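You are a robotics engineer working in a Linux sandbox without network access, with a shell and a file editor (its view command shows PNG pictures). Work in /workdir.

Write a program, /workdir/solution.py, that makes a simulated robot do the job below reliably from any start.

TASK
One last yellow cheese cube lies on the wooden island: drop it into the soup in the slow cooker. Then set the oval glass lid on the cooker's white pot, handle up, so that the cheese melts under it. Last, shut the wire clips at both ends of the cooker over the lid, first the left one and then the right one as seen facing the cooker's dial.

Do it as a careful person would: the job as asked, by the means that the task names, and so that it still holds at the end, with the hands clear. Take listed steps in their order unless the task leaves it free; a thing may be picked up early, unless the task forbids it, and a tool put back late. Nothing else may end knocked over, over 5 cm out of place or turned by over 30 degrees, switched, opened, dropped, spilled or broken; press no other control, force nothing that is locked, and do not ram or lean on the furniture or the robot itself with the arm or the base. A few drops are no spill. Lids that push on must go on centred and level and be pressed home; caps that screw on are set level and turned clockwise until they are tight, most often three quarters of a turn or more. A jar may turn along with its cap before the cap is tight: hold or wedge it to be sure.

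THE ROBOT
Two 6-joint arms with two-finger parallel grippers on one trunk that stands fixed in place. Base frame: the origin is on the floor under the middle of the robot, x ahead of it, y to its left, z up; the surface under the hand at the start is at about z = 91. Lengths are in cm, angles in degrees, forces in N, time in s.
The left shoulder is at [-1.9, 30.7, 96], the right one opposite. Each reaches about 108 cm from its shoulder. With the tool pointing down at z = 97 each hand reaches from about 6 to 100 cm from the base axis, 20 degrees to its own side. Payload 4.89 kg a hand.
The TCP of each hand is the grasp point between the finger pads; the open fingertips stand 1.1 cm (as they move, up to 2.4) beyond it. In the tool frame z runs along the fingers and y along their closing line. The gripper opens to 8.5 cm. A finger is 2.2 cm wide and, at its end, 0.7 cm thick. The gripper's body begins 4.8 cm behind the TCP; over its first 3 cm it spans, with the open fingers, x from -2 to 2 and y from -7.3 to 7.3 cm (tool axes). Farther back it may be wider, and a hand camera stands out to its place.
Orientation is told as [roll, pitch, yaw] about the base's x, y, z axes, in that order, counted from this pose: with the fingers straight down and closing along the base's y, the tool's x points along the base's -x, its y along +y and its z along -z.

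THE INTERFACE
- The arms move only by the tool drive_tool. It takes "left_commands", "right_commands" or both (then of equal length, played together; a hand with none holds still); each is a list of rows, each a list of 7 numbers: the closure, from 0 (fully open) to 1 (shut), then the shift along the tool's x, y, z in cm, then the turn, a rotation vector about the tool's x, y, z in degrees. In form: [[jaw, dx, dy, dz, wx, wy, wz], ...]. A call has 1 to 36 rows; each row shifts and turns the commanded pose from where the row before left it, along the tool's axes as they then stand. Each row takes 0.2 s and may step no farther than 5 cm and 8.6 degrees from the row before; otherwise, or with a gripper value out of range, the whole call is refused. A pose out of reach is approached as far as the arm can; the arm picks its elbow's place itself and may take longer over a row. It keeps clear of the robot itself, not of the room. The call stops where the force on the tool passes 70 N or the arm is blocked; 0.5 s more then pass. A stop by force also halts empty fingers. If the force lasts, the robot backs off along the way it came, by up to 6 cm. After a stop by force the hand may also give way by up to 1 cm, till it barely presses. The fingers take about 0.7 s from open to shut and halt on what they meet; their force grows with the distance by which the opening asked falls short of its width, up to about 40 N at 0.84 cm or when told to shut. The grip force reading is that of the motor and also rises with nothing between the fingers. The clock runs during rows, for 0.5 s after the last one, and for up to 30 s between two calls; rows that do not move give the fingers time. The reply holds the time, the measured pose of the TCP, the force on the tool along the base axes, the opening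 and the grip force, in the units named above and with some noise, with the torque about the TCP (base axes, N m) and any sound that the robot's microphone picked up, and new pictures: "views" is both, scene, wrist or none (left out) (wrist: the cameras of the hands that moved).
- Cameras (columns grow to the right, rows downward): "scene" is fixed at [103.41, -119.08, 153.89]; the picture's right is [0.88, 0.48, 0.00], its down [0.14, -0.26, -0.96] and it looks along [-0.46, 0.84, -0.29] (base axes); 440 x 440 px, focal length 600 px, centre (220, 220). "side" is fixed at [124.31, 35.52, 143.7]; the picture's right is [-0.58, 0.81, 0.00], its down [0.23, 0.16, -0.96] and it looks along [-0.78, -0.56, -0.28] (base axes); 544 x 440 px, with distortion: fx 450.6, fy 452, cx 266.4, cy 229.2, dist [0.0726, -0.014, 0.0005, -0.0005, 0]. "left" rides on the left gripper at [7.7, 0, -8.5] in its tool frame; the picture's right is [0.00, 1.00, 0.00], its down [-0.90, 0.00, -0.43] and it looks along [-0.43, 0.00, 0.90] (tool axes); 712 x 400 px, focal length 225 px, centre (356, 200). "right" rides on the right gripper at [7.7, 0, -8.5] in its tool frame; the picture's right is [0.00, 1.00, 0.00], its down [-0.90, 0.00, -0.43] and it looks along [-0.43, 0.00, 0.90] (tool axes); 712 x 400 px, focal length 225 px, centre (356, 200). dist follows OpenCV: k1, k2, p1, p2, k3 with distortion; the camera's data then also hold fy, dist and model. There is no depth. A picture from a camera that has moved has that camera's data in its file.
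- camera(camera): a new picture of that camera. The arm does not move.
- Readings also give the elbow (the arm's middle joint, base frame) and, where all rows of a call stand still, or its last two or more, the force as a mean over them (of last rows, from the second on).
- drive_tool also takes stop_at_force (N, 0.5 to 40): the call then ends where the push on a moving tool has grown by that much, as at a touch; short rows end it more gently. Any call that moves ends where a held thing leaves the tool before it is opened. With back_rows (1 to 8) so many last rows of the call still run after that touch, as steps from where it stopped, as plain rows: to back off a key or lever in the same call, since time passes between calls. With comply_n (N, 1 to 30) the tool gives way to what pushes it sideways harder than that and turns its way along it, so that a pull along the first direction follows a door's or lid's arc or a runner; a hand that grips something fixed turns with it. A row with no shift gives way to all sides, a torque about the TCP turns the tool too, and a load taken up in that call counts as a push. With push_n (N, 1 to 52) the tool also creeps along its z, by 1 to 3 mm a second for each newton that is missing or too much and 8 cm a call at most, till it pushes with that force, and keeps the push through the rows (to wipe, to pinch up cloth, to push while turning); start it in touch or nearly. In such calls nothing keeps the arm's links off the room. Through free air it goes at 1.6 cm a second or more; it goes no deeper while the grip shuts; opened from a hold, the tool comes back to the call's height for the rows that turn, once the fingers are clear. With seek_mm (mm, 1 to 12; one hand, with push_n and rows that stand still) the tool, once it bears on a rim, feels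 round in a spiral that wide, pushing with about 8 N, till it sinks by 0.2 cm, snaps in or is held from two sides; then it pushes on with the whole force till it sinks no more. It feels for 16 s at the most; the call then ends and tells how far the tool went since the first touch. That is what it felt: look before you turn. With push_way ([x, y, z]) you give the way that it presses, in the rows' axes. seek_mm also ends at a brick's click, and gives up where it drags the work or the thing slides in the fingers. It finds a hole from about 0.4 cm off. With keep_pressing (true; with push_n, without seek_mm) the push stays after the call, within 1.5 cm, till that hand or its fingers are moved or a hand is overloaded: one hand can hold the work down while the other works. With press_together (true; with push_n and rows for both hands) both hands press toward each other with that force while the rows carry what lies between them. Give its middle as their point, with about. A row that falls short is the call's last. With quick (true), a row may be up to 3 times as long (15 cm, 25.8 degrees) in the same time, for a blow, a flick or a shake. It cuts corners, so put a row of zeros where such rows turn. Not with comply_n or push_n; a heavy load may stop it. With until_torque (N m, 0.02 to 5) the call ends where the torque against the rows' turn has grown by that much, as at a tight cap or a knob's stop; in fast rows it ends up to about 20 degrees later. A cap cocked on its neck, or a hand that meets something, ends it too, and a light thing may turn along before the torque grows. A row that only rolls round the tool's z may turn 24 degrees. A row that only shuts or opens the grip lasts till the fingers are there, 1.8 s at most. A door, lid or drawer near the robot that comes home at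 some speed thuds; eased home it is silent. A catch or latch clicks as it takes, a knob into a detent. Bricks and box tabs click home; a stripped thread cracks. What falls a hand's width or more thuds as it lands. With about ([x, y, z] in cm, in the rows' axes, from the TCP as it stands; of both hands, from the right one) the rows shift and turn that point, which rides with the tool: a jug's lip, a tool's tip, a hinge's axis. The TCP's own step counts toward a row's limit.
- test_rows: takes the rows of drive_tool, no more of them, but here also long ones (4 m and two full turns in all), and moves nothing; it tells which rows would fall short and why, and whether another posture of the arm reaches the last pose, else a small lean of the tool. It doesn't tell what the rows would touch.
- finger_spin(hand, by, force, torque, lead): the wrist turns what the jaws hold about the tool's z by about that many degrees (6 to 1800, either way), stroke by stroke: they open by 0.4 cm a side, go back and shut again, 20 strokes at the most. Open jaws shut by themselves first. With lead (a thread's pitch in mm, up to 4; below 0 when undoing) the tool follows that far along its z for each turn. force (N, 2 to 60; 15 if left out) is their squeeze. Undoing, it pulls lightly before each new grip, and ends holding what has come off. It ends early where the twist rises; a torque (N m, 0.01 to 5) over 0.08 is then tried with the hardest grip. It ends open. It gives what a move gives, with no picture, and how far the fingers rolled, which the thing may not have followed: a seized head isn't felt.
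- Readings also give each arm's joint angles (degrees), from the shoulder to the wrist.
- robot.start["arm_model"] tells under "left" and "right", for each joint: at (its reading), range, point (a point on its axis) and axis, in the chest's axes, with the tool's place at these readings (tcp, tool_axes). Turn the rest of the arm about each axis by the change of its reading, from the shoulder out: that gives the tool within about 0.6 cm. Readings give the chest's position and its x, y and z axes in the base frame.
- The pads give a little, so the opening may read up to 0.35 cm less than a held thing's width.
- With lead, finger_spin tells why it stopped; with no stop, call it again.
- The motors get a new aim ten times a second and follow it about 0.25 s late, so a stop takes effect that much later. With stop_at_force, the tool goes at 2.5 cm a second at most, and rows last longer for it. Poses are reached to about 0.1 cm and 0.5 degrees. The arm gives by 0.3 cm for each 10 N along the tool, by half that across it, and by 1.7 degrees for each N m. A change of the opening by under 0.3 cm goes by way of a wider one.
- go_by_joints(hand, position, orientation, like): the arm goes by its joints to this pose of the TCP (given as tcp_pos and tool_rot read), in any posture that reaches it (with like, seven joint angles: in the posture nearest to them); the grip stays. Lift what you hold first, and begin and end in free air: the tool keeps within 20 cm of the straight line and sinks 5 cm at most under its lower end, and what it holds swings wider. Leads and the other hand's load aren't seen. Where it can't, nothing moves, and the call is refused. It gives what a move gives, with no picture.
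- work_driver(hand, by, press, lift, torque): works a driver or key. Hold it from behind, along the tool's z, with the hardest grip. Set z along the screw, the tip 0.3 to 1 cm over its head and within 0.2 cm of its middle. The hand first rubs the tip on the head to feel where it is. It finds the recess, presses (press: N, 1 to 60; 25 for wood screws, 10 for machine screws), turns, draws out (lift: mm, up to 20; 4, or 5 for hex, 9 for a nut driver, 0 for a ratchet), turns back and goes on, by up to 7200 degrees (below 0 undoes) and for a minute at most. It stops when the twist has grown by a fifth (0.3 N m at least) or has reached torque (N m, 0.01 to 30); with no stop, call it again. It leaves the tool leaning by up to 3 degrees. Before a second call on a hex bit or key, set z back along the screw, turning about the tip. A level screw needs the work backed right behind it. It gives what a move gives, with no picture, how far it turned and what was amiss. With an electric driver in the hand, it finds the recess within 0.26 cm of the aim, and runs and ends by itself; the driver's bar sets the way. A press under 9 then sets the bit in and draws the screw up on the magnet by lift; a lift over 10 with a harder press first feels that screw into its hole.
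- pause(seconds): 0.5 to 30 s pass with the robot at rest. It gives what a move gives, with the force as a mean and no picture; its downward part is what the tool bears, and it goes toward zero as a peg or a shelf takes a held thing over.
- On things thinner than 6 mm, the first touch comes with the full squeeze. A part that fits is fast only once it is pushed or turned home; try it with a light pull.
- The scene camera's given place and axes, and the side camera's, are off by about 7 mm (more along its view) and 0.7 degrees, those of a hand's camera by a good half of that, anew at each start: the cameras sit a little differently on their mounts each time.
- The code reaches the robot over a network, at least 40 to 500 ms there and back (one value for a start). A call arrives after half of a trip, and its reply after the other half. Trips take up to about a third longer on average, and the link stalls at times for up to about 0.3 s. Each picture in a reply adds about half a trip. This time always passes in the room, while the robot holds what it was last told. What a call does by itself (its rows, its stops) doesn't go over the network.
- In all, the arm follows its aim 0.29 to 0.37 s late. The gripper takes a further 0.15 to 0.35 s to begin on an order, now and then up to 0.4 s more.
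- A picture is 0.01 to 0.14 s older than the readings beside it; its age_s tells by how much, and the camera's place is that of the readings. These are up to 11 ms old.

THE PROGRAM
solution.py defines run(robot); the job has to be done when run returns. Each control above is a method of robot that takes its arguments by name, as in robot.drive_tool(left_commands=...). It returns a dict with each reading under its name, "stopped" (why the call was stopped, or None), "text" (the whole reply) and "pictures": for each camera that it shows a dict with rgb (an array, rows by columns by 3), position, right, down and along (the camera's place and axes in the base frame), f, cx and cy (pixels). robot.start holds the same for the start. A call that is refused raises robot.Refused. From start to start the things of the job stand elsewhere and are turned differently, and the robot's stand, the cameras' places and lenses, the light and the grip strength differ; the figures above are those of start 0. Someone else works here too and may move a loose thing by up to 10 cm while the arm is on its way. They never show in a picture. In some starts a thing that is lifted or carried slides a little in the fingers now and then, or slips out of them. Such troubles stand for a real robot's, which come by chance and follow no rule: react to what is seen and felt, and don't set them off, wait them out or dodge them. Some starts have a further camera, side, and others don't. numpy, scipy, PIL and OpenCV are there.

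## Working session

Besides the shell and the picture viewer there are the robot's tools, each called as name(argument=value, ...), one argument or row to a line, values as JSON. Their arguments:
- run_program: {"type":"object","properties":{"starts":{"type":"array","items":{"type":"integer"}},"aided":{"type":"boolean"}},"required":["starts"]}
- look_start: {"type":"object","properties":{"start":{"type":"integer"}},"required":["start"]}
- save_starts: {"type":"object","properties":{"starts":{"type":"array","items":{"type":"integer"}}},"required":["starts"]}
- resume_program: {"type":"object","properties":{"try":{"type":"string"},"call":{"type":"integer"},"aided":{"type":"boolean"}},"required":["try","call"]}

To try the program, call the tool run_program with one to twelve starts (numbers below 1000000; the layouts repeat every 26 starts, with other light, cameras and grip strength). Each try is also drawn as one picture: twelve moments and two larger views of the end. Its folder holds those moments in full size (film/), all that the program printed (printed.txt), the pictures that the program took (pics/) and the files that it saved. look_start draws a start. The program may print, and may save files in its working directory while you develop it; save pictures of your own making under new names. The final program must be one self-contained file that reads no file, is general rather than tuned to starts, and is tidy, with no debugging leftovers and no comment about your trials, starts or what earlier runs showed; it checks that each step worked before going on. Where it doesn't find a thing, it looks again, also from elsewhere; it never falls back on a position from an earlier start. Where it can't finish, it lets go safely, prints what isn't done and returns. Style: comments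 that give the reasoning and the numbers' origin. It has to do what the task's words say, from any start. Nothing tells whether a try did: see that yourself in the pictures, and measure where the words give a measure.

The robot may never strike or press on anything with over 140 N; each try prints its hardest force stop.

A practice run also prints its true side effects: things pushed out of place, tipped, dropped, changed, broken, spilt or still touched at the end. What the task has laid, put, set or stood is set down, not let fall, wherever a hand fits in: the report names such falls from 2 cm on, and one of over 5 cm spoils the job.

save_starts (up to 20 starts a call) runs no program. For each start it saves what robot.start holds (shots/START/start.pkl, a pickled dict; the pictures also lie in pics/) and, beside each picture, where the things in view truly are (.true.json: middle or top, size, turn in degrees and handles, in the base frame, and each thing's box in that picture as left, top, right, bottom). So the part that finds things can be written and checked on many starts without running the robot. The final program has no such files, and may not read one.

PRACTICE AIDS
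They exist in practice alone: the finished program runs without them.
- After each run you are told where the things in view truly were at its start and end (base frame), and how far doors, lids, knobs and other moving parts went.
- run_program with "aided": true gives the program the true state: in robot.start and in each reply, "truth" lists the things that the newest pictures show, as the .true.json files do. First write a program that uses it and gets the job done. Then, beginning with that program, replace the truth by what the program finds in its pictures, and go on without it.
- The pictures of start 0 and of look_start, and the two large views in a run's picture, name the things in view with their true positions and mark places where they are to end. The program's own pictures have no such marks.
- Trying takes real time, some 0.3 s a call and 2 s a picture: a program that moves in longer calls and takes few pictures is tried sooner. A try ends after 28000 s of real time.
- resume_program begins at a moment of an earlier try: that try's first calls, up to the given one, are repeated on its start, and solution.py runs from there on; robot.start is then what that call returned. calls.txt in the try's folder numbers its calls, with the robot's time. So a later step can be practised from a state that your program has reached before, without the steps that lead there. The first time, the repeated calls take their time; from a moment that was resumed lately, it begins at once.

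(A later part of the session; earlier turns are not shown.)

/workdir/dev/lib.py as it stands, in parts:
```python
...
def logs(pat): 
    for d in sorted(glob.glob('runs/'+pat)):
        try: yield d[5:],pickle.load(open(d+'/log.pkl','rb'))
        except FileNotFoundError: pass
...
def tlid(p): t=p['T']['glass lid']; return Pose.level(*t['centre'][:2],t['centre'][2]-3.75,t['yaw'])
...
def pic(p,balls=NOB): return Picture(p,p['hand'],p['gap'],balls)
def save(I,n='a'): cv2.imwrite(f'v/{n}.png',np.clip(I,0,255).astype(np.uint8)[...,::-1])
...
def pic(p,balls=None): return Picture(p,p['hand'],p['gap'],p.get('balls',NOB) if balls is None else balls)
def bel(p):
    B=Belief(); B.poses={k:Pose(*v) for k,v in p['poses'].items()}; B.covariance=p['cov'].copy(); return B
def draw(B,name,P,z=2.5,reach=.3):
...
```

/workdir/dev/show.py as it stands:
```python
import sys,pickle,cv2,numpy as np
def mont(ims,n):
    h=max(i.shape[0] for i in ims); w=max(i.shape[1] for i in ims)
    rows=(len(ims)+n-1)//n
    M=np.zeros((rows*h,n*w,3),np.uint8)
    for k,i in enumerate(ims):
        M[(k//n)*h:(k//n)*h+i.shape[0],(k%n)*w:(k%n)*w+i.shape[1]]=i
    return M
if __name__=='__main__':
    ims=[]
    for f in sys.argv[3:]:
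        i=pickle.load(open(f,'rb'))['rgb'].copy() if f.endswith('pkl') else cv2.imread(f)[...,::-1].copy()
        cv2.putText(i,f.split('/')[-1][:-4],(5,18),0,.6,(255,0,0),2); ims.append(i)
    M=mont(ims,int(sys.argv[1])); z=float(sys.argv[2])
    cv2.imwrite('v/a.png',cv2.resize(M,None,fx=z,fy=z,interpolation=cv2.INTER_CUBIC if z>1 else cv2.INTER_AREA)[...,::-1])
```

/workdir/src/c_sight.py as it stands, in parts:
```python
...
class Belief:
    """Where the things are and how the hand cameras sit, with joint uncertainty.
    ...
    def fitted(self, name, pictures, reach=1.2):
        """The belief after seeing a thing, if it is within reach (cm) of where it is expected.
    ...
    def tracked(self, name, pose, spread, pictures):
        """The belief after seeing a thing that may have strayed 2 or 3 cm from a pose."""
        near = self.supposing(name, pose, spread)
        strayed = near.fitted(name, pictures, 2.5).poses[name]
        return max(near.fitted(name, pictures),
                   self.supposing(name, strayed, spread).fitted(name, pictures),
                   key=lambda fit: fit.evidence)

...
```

run_program(
  starts=[6,22,10,3],
  aided=true,
)

```text
start 6: the program ran to its end; ended at 186 s after 83 calls; force stops 0; side effects: none; picture: runs/018_start6/film.png
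truly, at the start (base frame, cm): cheese cube middle [71.3, -13.8, 91.8], turned -101.0 degrees; stoneware crock middle [95.0, -5.0, 105.5], turned -104.0 degrees; glass lid middle [57.0, 12.0, 94.8], turned -90.0 degrees; crock rim top [95.0, -5.0, 111.8], turned -104.0 degrees; left lid clip middle [99.8, 16.6, 111.1], turned to 16.0 degrees (shut 90.0, open 16.0); right lid clip middle [88.7, -26.2, 111.1], turned to 16.0 degrees (shut 90.0, open 16.0)
truly, at the end (base frame, cm): cheese cube middle [98.0, -6.8, 100.0], turned -6.0 degrees; stoneware crock middle [95.0, -5.0, 105.5], turned -104.0 degrees; glass lid middle [95.0, -5.0, 115.5], turned -104.0 degrees; crock rim top [95.0, -5.0, 111.8], turned -104.0 degrees; left lid clip middle [99.1, 13.4, 113.8], turned to 90.0 degrees (shut 90.0, open 16.0); right lid clip middle [89.5, -23.1, 113.8], turned to 90.0 degrees (shut 90.0, open 16.0)
truly, parts that move: left lid clip turns from 90 (shut) to 16 (open) degrees: 16 at the start, 16 to 90 on the way, 90 at the end; right lid clip turns from 90 (shut) to 16 (open) degrees: 16 at the start, 16 to 90 on the way, 90 at the end; heat dial turns from 0 (shut) to 180 (open) degrees: 60 at the start, 60 to 60 on the way, 60 at the end
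RUE(71.3 -13.8 91.80 y-101 t0)
 51.9 reach_for cube right tilt 0 True
 56.2 holds True 1.86 Fz -0.9
 63.5 holds True 1.86 Fz 0.1
 63.5 #10 confirm pot True (94.95 -5.02 111.78 y-104.1 t0.0) q0.91 e24 TRUE(95.0 -5.0 111.80 y-104 t0)
 73.8 holds False 0.0 Fz 0.0
Done: cheese in the soup.
 79.7 #11 confirm lid True (56.93 11.97 91.03 y-90.0 t0.1) q0.93 e43 TRUE(57.0 12.0 91.05 y-90 t0)
 84.5 #12 confirm lid True (56.93 11.97 91.04 y-90.0 t0.1) q0.89 e29 TRUE(57.0 12.0 91.05 y-90 t0)
 87.4 #13 confirm lid True (56.93 11.97 91.04 y-90.0 t0.0) q0.65 e8 TRUE(57.0 12.0 91.05 y-90 t0)
 88.7 reach_for lid right tilt 50 True
 91.4 holds True 1.46 Fz 1.0
 93.9 holds True 1.46 Fz -8.9
 99.1 holds True 1.46 Fz -7.8
104.4 #16 track lid True (83.99 -1.62 116.81 y-97.6 t4.6) q0.87 e45 TRUE(84.0 -1.9 116.75 y-98 t5) rel (-0.63 -11.47 5.04 y6.4 t4.6)
104.4 #16 confirm pot True (94.96 -5.02 111.78 y-104.0 t0.0) q0.89 e21 TRUE(95.0 -5.0 111.80 y-104 t0)
108.4 holds True 1.46 Fz -8.4
108.4 #18 track lid True (94.98 -5.16 114.28 y-104.3 t0.4) q0.90 e48 TRUE(95.0 -5.1 114.25 y-104 t0) rel (0.13 0.06 2.51 y-0.3 t0.4)
108.4 #18 confirm pot True (94.96 -5.02 111.78 y-104.0 t0.0) q0.90 e28 TRUE(95.0 -5.0 111.80 y-104 t0)
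115.6 right STOP stopped in row 12 (right hand): the force on the tool changed by as mu {'stop_at_force': 5} short [ 0.02 -0.    0.61] []
115.6 feel_down [ 0.02 -0.    0.01] 0.3 [0.4, -0.1, -6.0]
123.4 #20 confirm pot True (94.97 -5.02 111.78 y-104.0 t0.0) q0.91 e77 TRUE(95.0 -5.0 111.80 y-104 t0)
123.4 #20 track lid True (94.97 -5.02 111.87 y-104.1 t0.3) q0.88 e79 TRUE(95.0 -5.0 111.75 y-104 t0) rel (0.00 0.01 0.09 y-0.1 t0.3)
123.4 inspect True (0.00 0.01 0.09 y-0.1 t0.3)
123.4 catches off 0.03
Done: lid on the pot.
130.3 #21 confirm pot True (94.97 -5.02 111.78 y-104.0 t0.0) q0.90 e47 TRUE(95.0 -5.0 111.80 y-104 t0)
147.6 left   {'stop_at_force': 12.0} short [-0.03 -0.07  0.17] ['heard: click']
149.3 left STOP stopped in row 5 (left hand): the force on the tool changed by as much {'stop_at_force': 8} short [ 0.29  1.01 -0.04] []
Done: left clip shut.
161.7 #22 confirm pot True (94.97 -5.02 111.78 y-104.0 t0.0) q0.91 e38 TRUE(95.0 -5.0 111.80 y-104 t0)
178.0 right   {'stop_at_force': 12.0} short [ 0.03 -0.09  0.03] ['heard: click']
179.6 right STOP stopped in row 5 (right hand): the force on the tool changed by as muc {'stop_at_force': 8} short [-0.17 -1.02 -0.21] []
Done: right clip shut.
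186.4 end  TRUE(95.0 -5.0 111.75 y-104 t0)  TRUE(95.0 -5.0 111.80 y-104 t0)

start 22: the program ran to its end; ended at 197 s after 85 calls; force stops 0; side effects: none; picture: runs/018_start22/film.png
truly, at the start (base frame, cm): cheese cube middle [76.2, -28.9, 91.8], turned -76.0 degrees; stoneware crock middle [90.0, 0.0, 105.5], turned -104.0 degrees; glass lid middle [49.7, 17.6, 94.8], turned -7.0 degrees; crock rim top [90.0, 0.0, 111.8], turned -104.0 degrees; left lid clip middle [94.8, 21.6, 111.1], turned to 16.0 degrees (shut 90.0, open 16.0); right lid clip middle [83.7, -21.2, 111.1], turned to 16.0 degrees (shut 90.0, open 16.0)
truly, at the end (base frame, cm): cheese cube middle [95.5, 3.8, 100.1], turned 54.0 degrees; stoneware crock middle [90.0, 0.0, 105.5], turned -104.0 degrees; glass lid middle [90.1, -0.2, 115.5], turned -104.0 degrees; crock rim top [90.0, 0.0, 111.8], turned -104.0 degrees; left lid clip middle [94.1, 18.4, 113.8], turned to 90.0 degrees (shut 90.0, open 16.0); right lid clip middle [84.5, -18.1, 113.8], turned to 90.0 degrees (shut 90.0, open 16.0)
truly, parts that move: left lid clip turns from 90 (shut) to 16 (open) degrees: 16 at the start, 16 to 90 on the way, 90 at the end; right lid clip turns from 90 (shut) to 16 (open) degrees: 16 at the start, 16 to 90 on the way, 90 at the end; heat dial turns from 0 (shut) to 180 (open) degrees: 60 at the start, 60 to 60 on the way, 60 at the end
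0.0) q1.00 e4 TRUE(76.2 -28.9 91.80 y-76 t0)
 53.4 reach_for cube right tilt 12 True
 58.7 holds True 1.92 Fz -0.2
 68.6 holds True 1.92 Fz -1.0
 68.6 #10 confirm pot True (89.95 -0.04 111.78 y-103.8 t0.0) q0.86 e20 TRUE(90.0 0.0 111.80 y-104 t0)
 79.5 holds False 0.0 Fz 0.0
Done: cheese in the soup.
 92.3 #11 confirm lid True (49.68 17.56 91.03 y-7.4 t0.0) q0.92 e47 TRUE(49.7 17.6 91.05 y-7 t0)
 97.1 #12 confirm lid True (49.68 17.56 91.03 y-7.4 t0.0) q0.83 e26 TRUE(49.7 17.6 91.05 y-7 t0)
100.3 #13 confirm lid True (49.68 17.56 91.03 y-7.4 t0.0) q0.75 e12 TRUE(49.7 17.6 91.05 y-7 t0)
103.8 reach_for lid left tilt 45 True
106.7 holds True 1.51 Fz -0.6
109.4 holds True 1.51 Fz -8.1
115.2 holds True 1.51 Fz -8.2
119.8 #16 track lid True (78.35 2.85 117.50 y-102.1 t0.3) q0.80 e38 TRUE(78.4 2.9 117.35 y-103 t1) rel (-0.02 -11.97 5.72 y1.7 t0.3)
119.8 #16 confirm pot True (89.98 -0.04 111.77 y-103.9 t0.0) q0.96 e19 TRUE(90.0 0.0 111.80 y-104 t0)
124.5 holds True 1.51 Fz -7.3
124.5 #18 track lid True (90.02 -0.15 113.94 y-104.2 t0.9) q0.82 e40 TRUE(90.0 0.0 113.95 y-104 t1) rel (0.10 0.06 2.17 y-0.3 t0.9)
124.5 #18 confirm pot True (89.99 -0.03 111.77 y-103.9 t0.0) q0.77 e12 TRUE(90.0 0.0 111.80 y-104 t0)
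130.8 left STOP stopped in row 12 (left hand): the force on the tool changed by as muc {'stop_at_force': 5} short [ 0.03 -0.19  0.61] []
130.8 feel_down [ 0.03 -0.19  0.01] 0.4 [0.5, 1.1, -5.8]
138.8 #20 confirm pot True (89.98 -0.04 111.77 y-103.9 t0.1) q0.89 e81 TRUE(90.0 0.0 111.80 y-104 t0)
138.8 #20 track lid True (90.12 -0.24 111.76 y-104.2 t0.2) q0.87 e97 TRUE(90.1 -0.2 111.75 y-104 t0) rel (0.16 0.19 -0.01 y-0.3 t0.2)
138.8 inspect True (0.16 0.19 -0.01 y-0.3 t0.2)
138.8 catches off 0.25
Done: lid on the pot.
145.9 #21 confirm pot True (89.97 -0.04 111.78 y-104.0 t0.1) q0.90 e44 TRUE(90.0 0.0 111.80 y-104 t0)
158.9 left   {'stop_at_force': 12.0} short [0.05 0.09 0.23] ['heard: click']
160.6 left STOP stopped in row 5 (left hand): the force on the tool changed by as much {'stop_at_force': 8} short [ 0.23  1.03 -0.13] []
Done: left clip shut.
173.0 #22 confirm pot True (89.98 -0.04 111.78 y-103.9 t0.0) q0.93 e39 TRUE(90.0 0.0 111.80 y-104 t0)
188.9 right   {'stop_at_force': 12.0} short [-0.    0.08 -0.18] ['heard: click']
190.5 right STOP stopped in row 4 (right hand): the force on the tool changed by as muc {'stop_at_force': 8} short [-0.31 -0.97 -0.34] []
Done: right clip shut.
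197.2 end  TRUE(90.1 -0.2 111.75 y-104 t0)  TRUE(90.0 0.0 111.80 y-104 t0)

start 10: the program ran to its end; ended at 176 s after 84 calls; force stops 0; side effects: none; picture: runs/018_start10/film.png
truly, at the start (base frame, cm): cheese cube middle [43.9, -39.0, 91.8], turned -96.0 degrees; stoneware crock middle [85.0, -35.0, 105.5], turned -104.0 degrees; glass lid middle [47.0, -18.0, 94.8], turned -90.0 degrees; crock rim top [85.0, -35.0, 111.8], turned -104.0 degrees; left lid clip middle [89.8, -13.4, 111.1], turned to 16.0 degrees (shut 90.0, open 16.0); right lid clip middle [78.7, -56.2, 111.1], turned to 16.0 degrees (shut 90.0, open 16.0)
truly, at the end (base frame, cm): cheese cube middle [89.7, -30.9, 100.1], turned 57.0 degrees; stoneware crock middle [85.0, -35.0, 105.5], turned -104.0 degrees; glass lid middle [85.0, -35.0, 115.5], turned -105.0 degrees; crock rim top [85.0, -35.0, 111.8], turned -104.0 degrees; left lid clip middle [89.1, -16.6, 113.8], turned to 90.0 degrees (shut 90.0, open 16.0); right lid clip middle [79.5, -53.1, 113.8], turned to 90.0 degrees (shut 90.0, open 16.0)
truly, parts that move: left lid clip turns from 90 (shut) to 16 (open) degrees: 16 at the start, 16 to 90 on the way, 90 at the end; right lid clip turns from 90 (shut) to 16 (open) degrees: 16 at the start, 16 to 90 on the way, 90 at the end; heat dial turns from 0 (shut) to 180 (open) degrees: 60 at the start, 60 to 60 on the way, 60 at the end
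 0 True
 52.5 holds True 1.79 Fz 0.8
 57.7 holds True 1.79 Fz -0.1
 57.7 #10 confirm pot True (84.91 -34.93 111.79 y-104.0 t0.1) q0.77 e12 TRUE(85.0 -35.0 111.80 y-104 t0)
 69.2 holds False 0.01 Fz -0.2
Done: cheese in the soup.
 74.7 #11 confirm lid True (46.93 -17.96 91.00 y-89.9 t0.0) q0.91 e44 TRUE(47.0 -18.0 91.05 y-90 t0)
 79.2 #12 confirm lid True (46.92 -17.96 91.00 y-90.0 t0.1) q0.93 e36 TRUE(47.0 -18.0 91.05 y-90 t0)
 82.3 #13 confirm lid True (46.91 -17.97 91.01 y-89.9 t0.1) q0.91 e25 TRUE(47.0 -18.0 91.05 y-90 t0)
 84.5 reach_for lid right tilt 15 True
 87.2 holds True 1.45 Fz 0.7
 89.8 holds True 1.45 Fz -8.9
 94.9 holds True 1.45 Fz -8.5
100.3 #16 track lid True (73.17 -32.09 117.41 y-103.8 t0.6) q0.94 e61 TRUE(73.2 -32.1 117.35 y-104 t0) rel (0.10 -12.08 5.64 y0.3 t0.6)
100.3 #16 confirm pot True (84.95 -34.91 111.79 y-104.0 t0.1) q0.90 e20 TRUE(85.0 -35.0 111.80 y-104 t0)
104.5 holds True 1.45 Fz -9.2
104.5 #18 track lid True (84.74 -34.77 114.25 y-103.4 t0.6) q0.87 e53 TRUE(84.8 -34.9 114.15 y-104 t0) rel (-0.09 -0.24 2.47 y0.6 t0.6)
104.5 #18 confirm pot True (84.95 -34.91 111.79 y-104.0 t0.1) q0.87 e27 TRUE(85.0 -35.0 111.80 y-104 t0)
111.6 right STOP stopped in row 13 (right hand): the force on the tool changed by as mu {'stop_at_force': 5} short [-0.   -0.03  0.71] []
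111.6 feel_down [-0.   -0.03  0.11] 0.5 [0.6, 0.5, -6.7]
119.2 #20 confirm pot True (84.94 -34.93 111.80 y-104.0 t0.1) q0.91 e81 TRUE(85.0 -35.0 111.80 y-104 t0)
119.2 #20 track lid True (85.00 -34.98 111.77 y-104.8 t0.4) q0.86 e90 TRUE(85.0 -35.0 111.75 y-105 t0) rel (0.04 0.07 -0.02 y-0.8 t0.4)
119.2 inspect True (0.04 0.07 -0.02 y-0.8 t0.4)
119.2 catches off 0.24
Done: lid on the pot.
125.1 #21 confirm pot True (84.94 -34.93 111.80 y-104.0 t0.1) q0.87 e43 TRUE(85.0 -35.0 111.80 y-104 t0)
142.2 left   {'stop_at_force': 12.0} short [0.   0.08 0.14] ['heard: click']
143.8 left STOP stopped in row 5 (left hand): the force on the tool changed by as much {'stop_at_force': 8} short [ 0.25  0.95 -0.09] []
Done: left clip shut.
155.6 #22 confirm pot True (84.94 -34.93 111.80 y-104.0 t0.1) q0.92 e37 TRUE(85.0 -35.0 111.80 y-104 t0)
168.2 right   {'stop_at_force': 12.0} short [ 0.18 -0.08  0.03] ['heard: click']
169.8 right STOP stopped in row 5 (right hand): the force on the tool changed by as muc {'stop_at_force': 8} short [-0.11 -1.1  -0.14] []
Done: right clip shut.
176.1 right OFF [0.56 0.5  0.28]
176.1 end  TRUE(85.0 -35.0 111.75 y-105 t0)  TRUE(85.0 -35.0 111.80 y-104 t0)

start 3: the program ran to its end; ended at 190 s after 87 calls; force stops 0; side effects: none; picture: runs/018_start3/film.png
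truly, at the start (base frame, cm): cheese cube middle [27.0, -31.1, 91.8], turned -43.0 degrees; stoneware crock middle [70.0, -15.0, 105.5], turned -104.0 degrees; glass lid middle [33.1, 0.2, 94.8], turned -84.0 degrees; crock rim top [70.0, -15.0, 111.8], turned -104.0 degrees; left lid clip middle [74.8, 6.6, 111.1], turned to 16.0 degrees (shut 90.0, open 16.0); right lid clip middle [63.7, -36.2, 111.1], turned to 16.0 degrees (shut 90.0, open 16.0); beef crumble middle [61.7, -22.4, 109.6], turned -104.0 degrees; potato chunk middle [60.3, -17.3, 109.3], turned -104.0 degrees; beef crumble middle [62.8, -23.1, 109.9], turned -104.0 degrees; beef crumble middle [60.3, -15.7, 109.6], turned -104.0 degrees; beef crumble middle [63.8, -24.8, 109.9], turned -104.0 degrees; potato chunk middle [63.6, -20.8, 109.4], turned -104.0 degrees; potato chunk middle [62.7, -17.8, 109.3], turned -104.0 degrees; beef crumble middle [62.2, -14.8, 109.8], turned -104.0 degrees; carrot piece middle [65.4, -23.2, 109.6], turned -104.0 degrees; potato chunk middle [65.9, -25.4, 109.5], turned -104.0 degrees
truly, at the end (base frame, cm): cheese cube middle [75.8, -12.5, 100.1], turned 64.0 degrees; stoneware crock middle [70.0, -15.0, 105.5], turned -104.0 degrees; glass lid middle [70.1, -15.2, 115.5], turned -103.0 degrees; crock rim top [70.0, -15.0, 111.8], turned -104.0 degrees; left lid clip middle [74.1, 3.4, 113.8], turned to 90.0 degrees (shut 90.0, open 16.0); right lid clip middle [64.5, -33.1, 113.8], turned to 90.0 degrees (shut 90.0, open 16.0)
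truly, parts that move: left lid clip turns from 90 (shut) to 16 (open) degrees: 16 at the start, 16 to 90 on the way, 90 at the end; right lid clip turns from 90 (shut) to 16 (open) degrees: 16 at the start, 16 to 90 on the way, 90 at the end; heat dial turns from 0 (shut) to 180 (open) degrees: 60 at the start, 60 to 60 on the way, 60 at the end
80 y-43 t0)
 52.9 reach_for cube right tilt 0 True
 58.5 holds True 1.92 Fz -0.6
 64.0 holds True 1.92 Fz -0.1
 64.0 #11 confirm pot True (69.93 -15.10 111.84 y-103.9 t0.0) q0.75 e11 TRUE(70.0 -15.0 111.80 y-104 t0)
 75.6 holds False 0.02 Fz 0.8
Done: cheese in the soup.
 81.5 #12 confirm lid True (33.14 0.13 91.01 y-84.1 t0.1) q0.94 e47 TRUE(33.1 0.2 91.05 y-84 t0)
 86.4 #13 confirm lid True (33.13 0.13 91.02 y-84.1 t0.1) q0.95 e38 TRUE(33.1 0.2 91.05 y-84 t0)
 89.9 #14 confirm lid True (33.12 0.13 91.02 y-84.1 t0.1) q0.87 e22 TRUE(33.1 0.2 91.05 y-84 t0)
 93.7 reach_for lid right tilt 0 True
 96.6 holds True 1.43 Fz -0.3
 99.5 holds True 1.43 Fz -8.1
105.0 holds True 1.43 Fz -9.3
109.5 #17 track lid True (58.36 -12.03 117.77 y-104.8 t0.6) q0.81 e36 TRUE(58.3 -11.9 117.55 y-104 t0) rel (-0.21 -11.96 5.94 y-0.8 t0.6)
109.5 #17 confirm pot True (69.91 -15.12 111.84 y-103.9 t0.1) q0.77 e13 TRUE(70.0 -15.0 111.80 y-104 t0)
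114.5 holds True 1.43 Fz -8.5
114.5 #19 track lid True (69.89 -15.47 114.22 y-102.4 t1.0) q0.80 e45 TRUE(69.9 -15.2 114.05 y-103 t1) rel (0.33 0.07 2.38 y1.5 t1.0)
114.5 #19 confirm pot True (70.20 -15.62 111.82 y-103.0 t0.1) q0.81 e23 TRUE(70.0 -15.0 111.80 y-104 t0)
122.2 right STOP stopped in row 11 (right hand): the force on the tool changed by as mu {'stop_at_force': 5} short [-0.07  0.04  0.89] []
122.2 feel_down [-0.07  0.04  0.29] 0.2 [-0.1, 0.2, -8.0]
131.8 #21 confirm pot True (70.11 -15.24 111.80 y-103.7 t0.1) q0.75 e49 TRUE(70.0 -15.0 111.80 y-104 t0)
131.8 #21 track lid True (70.28 -15.29 111.63 y-103.5 t0.4) q0.79 e73 TRUE(70.1 -15.2 111.75 y-103 t0) rel (0.01 0.18 -0.17 y0.1 t0.3)
131.8 inspect True (0.01 0.18 -0.17 y0.1 t0.3)
131.8 catches off 0.19
Done: lid on the pot.
138.3 #22 confirm pot True (70.12 -15.20 111.77 y-103.8 t0.1) q0.83 e39 TRUE(70.0 -15.0 111.80 y-104 t0)
154.9 left   {'stop_at_force': 12.0} short [-0.01  0.02  0.03] ['heard: click']
156.5 left STOP stopped in row 4 (left hand): the force on the tool changed by as much {'stop_at_force': 8} short [ 0.22  1.19 -0.14] []
Done: left clip shut.
167.3 #23 confirm pot True (70.09 -15.16 111.79 y-103.7 t0.1) q0.84 e35 TRUE(70.0 -15.0 111.80 y-104 t0)
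181.6 right   {'stop_at_force': 12.0} short [-0.07  0.07 -0.09] ['heard: click']
183.5 right STOP stopped in row 5 (right hand): the force on the tool changed by as muc {'stop_at_force': 8} short [-0.22 -0.87 -0.13] []
Done: right clip shut.
189.8 end  TRUE(70.1 -15.2 111.75 y-103 t0)  TRUE(70.0 -15.0 111.80 y-104 t0)
```

```bash
cd /workdir && cat dev/lib.py && cat dev/showtag.py && cat runs/018_start3/printed.txt | head -20
```

```text
import pickle,sys,glob,copy
sys.path.insert(0,'dev')
from show import mont
for f in ('a_head','b_arm','c_shapes','c_sight','d_plan'): exec(open(f'src/{f}.py').read())
NOB=(np.zeros((0,3)),np.zeros(0))
def logs(pat): 
    for d in sorted(glob.glob('runs/'+pat)):
        try: yield d[5:],pickle.load(open(d+'/log.pkl','rb'))
        except FileNotFoundError: pass
def tpot(p): t=p['T']['stoneware crock']; return Pose.level(*t['centre'][:2],111.8,t['yaw'])
def tlid(p): t=p['T']['glass lid']; return Pose.level(*t['centre'][:2],t['centre'][2]-3.75,t['yaw'])
def tcube(p): t=p['T']['cheese cube']; return Pose.level(*t['centre'],t['yaw'])
def pic(p,balls=NOB): return Picture(p,p['hand'],p['gap'],balls)
def save(I,n='a'): cv2.imwrite(f'v/{n}.png',np.clip(I,0,255).astype(np.uint8)[...,::-1])
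def rect(P,cam,frame,ra,rb,s=30,grid=1,gain=1,a=(1,0,0),b=(0,1,0),o=(0,0,0)):
    A,B=np.meshgrid(np.arange(ra[0],ra[1],1/s),np.arange(rb[1],rb[0],-1/s))
    uv=P.project(cam.into(frame.out(np.array(o)+A[...,None]*np.array(a)+B[...,None]*np.array(b)))).astype(np.float32)
    I=np.clip(cv2.remap(P.rgb,uv[...,0],uv[...,1],cv2.INTER_CUBIC)*gain,0,255).astype(np.uint8)
    if grid:
      for x in range(int(np.ceil(ra[0])),int(ra[1])+1):
        for y in range(int(np.ceil(rb[0])),int(rb[1])+1):
            cv2.circle(I,(int((x-ra[0])*s),int((rb[1]-y)*s)),1 if x%5 or y%5 else 2,(255,0,0) if x%5 or y%5 else (0,255,0),-1)
        if s>25 or x%2==0: cv2.putText(I,str(x),(int((x-ra[0])*s)-6,12),0,.4,(255,255,0),1)
      for y in range(int(np.ceil(rb[0])),int(rb[1])+1): cv2.putText(I,str(y),(0,int((rb[1]-y)*s)+4),0,.4,(255,255,0),1)
    return I
def pic(p,balls=None): return Picture(p,p['hand'],p['gap'],p.get('balls',NOB) if balls is None else balls)
def bel(p):
    B=Belief(); B.poses={k:Pose(*v) for k,v in p['poses'].items()}; B.covariance=p['cov'].copy(); return B
def draw(B,name,P,z=2.5,reach=.3):
    shape,thing,cam=SHAPES[name],B.poses[name],B.camera(P); o=shape.wires.outline(thing.into(cam.p)); seen=B.shows(P,thing.out(o[0]),name)
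    uv=P.project(cam.into(thing.out(o[0][seen]))); hits=B.compare(name,P,reach)[3]
    if len(uv)==0: return np.zeros((10,10,3),np.uint8)
    lo=np.maximum(uv.min(0).astype(int)-10,0); hi=uv.max(0).astype(int)+10
    if z<0: z=-z/max(hi-lo)
    I=cv2.resize(P.rgb[lo[1]:hi[1],lo[0]:hi[0]],None,fx=z,fy=z,interpolation=cv2.INTER_CUBIC).clip(0,255).astype(np.uint8)
    for a,h in zip(uv,hits): cv2.circle(I,tuple(((a-lo+.5)*z).astype(int).tolist()),1,(0,255,0) if h else (255,0,0),-1)
    return I
import sys,pickle,cv2,numpy as np,glob
sys.path.insert(0,'dev')
from show import mont
# usage: showtag.py out ncols zoom crop(x0,x1,y0,y1) run:tag ...
out,n,z,crop=sys.argv[1],int(sys.argv[2]),float(sys.argv[3]),[int(v) for v in sys.argv[4].split(',')]
ims=[]
for a in sys.argv[5:]:
    r,t=a.split(':'); 
    for d in sorted(glob.glob('runs/'+r)):
        L=pickle.load(open(d+'/log.pkl','rb'))
        for tt in t.split(','):
          for p in [p for p in L if p['tag']==tt][-2 if tt in('survey','potview','start') else -1:]:
            i=cv2.resize(p['rgb'][crop[2]:crop[3],crop[0]:crop[1]],None,fx=z,fy=z,interpolation=cv2.INTER_CUBIC); cv2.putText(i,f"{d[5:]} {p['tag']} {p['hand']}",(5,20),0,.6,(255,0,0),2); ims.append(i)
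cv2.imwrite(f'v/{out}.png',mont(ims,n)[...,::-1])
 19.6 #7 FIND pot (69.89 -15.15 111.80 y-104.3 t0.1) q0.69 e81 TRUE(70.0 -15.0 111.80 y-104 t0)
 19.6 #7 FIND lid (33.15 0.13 90.99 y-84.3 t0.0) q0.85 e106 TRUE(33.1 0.2 91.05 y-84 t0)
 19.6 #7 FIND cube (26.85 -31.12 91.78 y49.6 t0.0) q1.00 e7 TRUE(27.0 -31.1 91.80 y-43 t0)
 41.6 #8 confirm cube True (26.91 -31.10 91.80 y50.0 t0.0) q0.82 e2 TRUE(27.0 -31.1 91.80 y-43 t0)
 46.1 #9 confirm cube True (26.92 -31.10 91.80 y49.6 t0.0) q0.97 e3 TRUE(27.0 -31.1 91.80 y-43 t0)
 49.1 #10 confirm cube True (26.92 -31.11 91.80 y49.5 t0.0) q1.00 e4 TRUE(27.0 -31.1 91.80 y-43 t0)
 52.9 reach_for cube right tilt 0 True
 58.5 holds True 1.92 Fz -0.6
 64.0 holds True 1.92 Fz -0.1
 64.0 #11 confirm pot True (69.93 -15.10 111.84 y-103.9 t0.0) q0.75 e11 TRUE(70.0 -15.0 111.80 y-104 t0)
 75.6 holds False 0.02 Fz 0.8
Done: cheese in the soup.
 81.5 #12 confirm lid True (33.14 0.13 91.01 y-84.1 t0.1) q0.94 e47 TRUE(33.1 0.2 91.05 y-84 t0)
 86.4 #13 confirm lid True (33.13 0.13 91.02 y-84.1 t0.1) q0.95 e38 TRUE(33.1 0.2 91.05 y-84 t0)
 89.9 #14 confirm lid True (33.12 0.13 91.02 y-84.1 t0.1) q0.87 e22 TRUE(33.1 0.2 91.05 y-84 t0)
 93.7 reach_for lid right tilt 0 True
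 96.6 holds True 1.43 Fz -0.3
 99.5 holds True 1.43 Fz -8.1
105.0 holds True 1.43 Fz -9.3
109.5 #17 track lid True (58.36 -12.03 117.77 y-104.8 t0.6) q0.81 e36 TRUE(58.3 -11.9 117.55 y-104 t0) rel (-0.21 -11.96 5.94 y-0.8 t0.6)
```

```bash
cd /workdir && cat > dev/t20.py <<'E'
exec(open('dev/lib.py').read())
n,L=next(logs('018_start3'))
for i,p in enumerate(L): print(i+1,p['tag'],p['hand'])
B=bel(L[18]); P=pic(L[17]); P2=pic(L[18])
B=B.tracked('lid',B.poses['lid'] if 0 else tlid(L[18]),Belief.LOOSE,[P,P2])
f=B.fitted('pot',[P]); print(f.quality,f.poses['pot'].p,f.poses['pot'].yaw)
t=B.tracked('pot',B.poses['pot'],Belief.STANDING,[P]); print(t.quality,t.poses['pot'].p,t.poses['pot'].yaw)
save(mont([draw(f,'pot',P,-700),draw(t,'pot',P,-700),P.rgb.astype(np.uint8),pic(L[15]).rgb.astype(np.uint8)],2))
E
python3 dev/t20.py
```

```text
1 survey/drop_cheese/run left
2 survey/drop_cheese/run right
3 look/survey/drop_cheese left
4 look/survey/drop_cheese right
5 look/view left
6 look/view right
7 look/view left
8 look/reach_for right
9 look/reach_for right
10 look/reach_for right
11 look/deliver_cube/drop_cheese right
12 look/reach_for right
13 look/reach_for right
14 look/reach_for right
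15 look/view left
16 look/measure_lid/lower_lid left
17 look/measure_lid/lower_lid right
18 look/measure_lid/lower_lid left
19 look/measure_lid/lower_lid right
20 look/view left
21 look/view right
22 look/view left
23 look/view right
0.3843622016962314 [ 69.91889833 -15.13670228 111.84508935] -103.80987587724357
0.8157042323600903 [ 70.20240359 -15.62052186 111.81790946] -102.96352999214652
```

View /workdir/v/a.png

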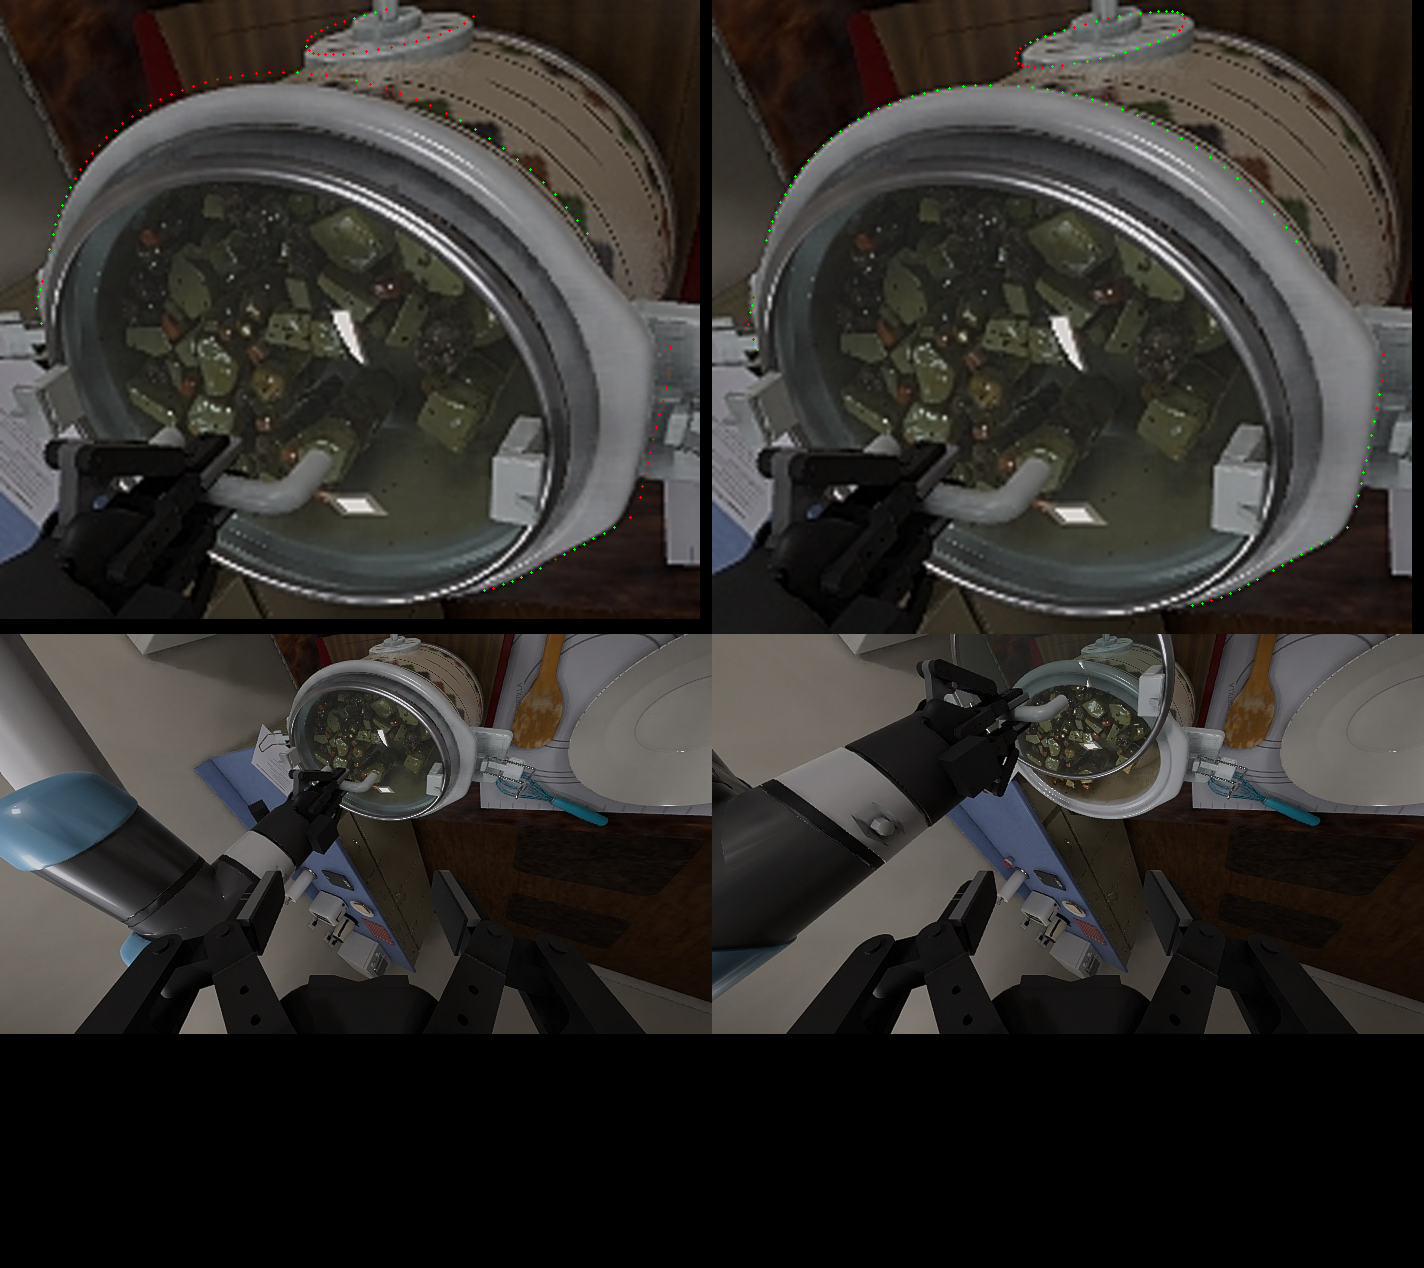

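```bash
cd /workdir && cat > dev/t20.py <<'E'
exec(open('dev/lib.py').read())
n,L=next(logs('018_start3'))
np.set_printoptions(precision=2,suppress=True)
for i in (4,6,7,10,11,14,17,19,21,22):
    B=bel(L[i]); print(i+1,*[(h,B.poses[h].p,Rotation.from_matrix(B.poses[h].R).as_rotvec(degrees=True)) for h in('left','right')],np.sqrt(np.diag(B.covariance))[:6])
B=bel(L[7])
save(mont([draw(B,'pot',pic(L[i]),-480) for i in range(2,7)]+[draw(B,'lid',pic(L[i]),-480) for i in (0,1,2,3,4,6)],3))
E
python3 dev/t20.py
```

```text
5 ('left', array([0., 0., 0.]), array([0., 0., 0.])) ('right', array([0., 0., 0.]), array([0., 0., 0.])) [0.3  0.3  0.6  0.35 0.35 0.35]
7 ('left', array([0., 0., 0.]), array([0., 0., 0.])) ('right', array([0., 0., 0.]), array([0., 0., 0.])) [0.3  0.3  0.6  0.35 0.35 0.35]
8 ('left', array([ 0.09,  0.14, -0.62]), array([ 0.41, -0.9 ,  0.35])) ('right', array([-0.27, -0.04, -0.31]), array([-0.12, -0.41,  0.28])) [0.13 0.16 0.09 0.21 0.15 0.09]
11 ('left', array([ 0.06,  0.13, -0.64]), array([ 0.37, -0.84,  0.3 ])) ('right', array([-0.21, -0.02, -0.28]), array([-0.14, -0.42,  0.19])) [0.13 0.16 0.09 0.2  0.14 0.09]
12 ('left', array([ 0.08,  0.12, -0.64]), array([ 0.35, -0.83,  0.24])) ('right', array([-0.29,  0.03, -0.28]), array([-0.13, -0.31,  0.16])) [0.13 0.16 0.09 0.2  0.14 0.09]
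15 ('left', array([ 0.1 ,  0.11, -0.64]), array([ 0.37, -0.85,  0.19])) ('right', array([-0.34,  0.  , -0.27]), array([-0.14, -0.26,  0.14])) [0.13 0.16 0.09 0.2  0.14 0.08]
18 ('left', array([ 0.12,  0.08, -0.73]), array([ 0.3 , -0.82,  0.19])) ('right', array([-0.34, -0.01, -0.29]), array([-0.15, -0.27,  0.14])) [0.12 0.13 0.08 0.17 0.14 0.08]
20 ('left', array([ 0.04,  0.16, -0.75]), array([ 0.39, -0.74,  0.2 ])) ('right', array([-0.34, -0.01, -0.3 ]), array([-0.16, -0.26,  0.15])) [0.11 0.11 0.07 0.14 0.13 0.07]
22 ('left', array([ 0.12,  0.08, -1.08]), array([ 0.26, -0.64,  0.11])) ('right', array([-0.29, -0.01, -0.3 ]), array([-0.09, -0.35,  0.15])) [0.09 0.1  0.06 0.13 0.11 0.07]
23 ('left', array([ 0.1 ,  0.06, -1.15]), array([ 0.2 , -0.59,  0.11])) ('right', array([-0.3 , -0.01, -0.29]), array([-0.09, -0.34,  0.14])) [0.08 0.09 0.05 0.12 0.1  0.06]
```

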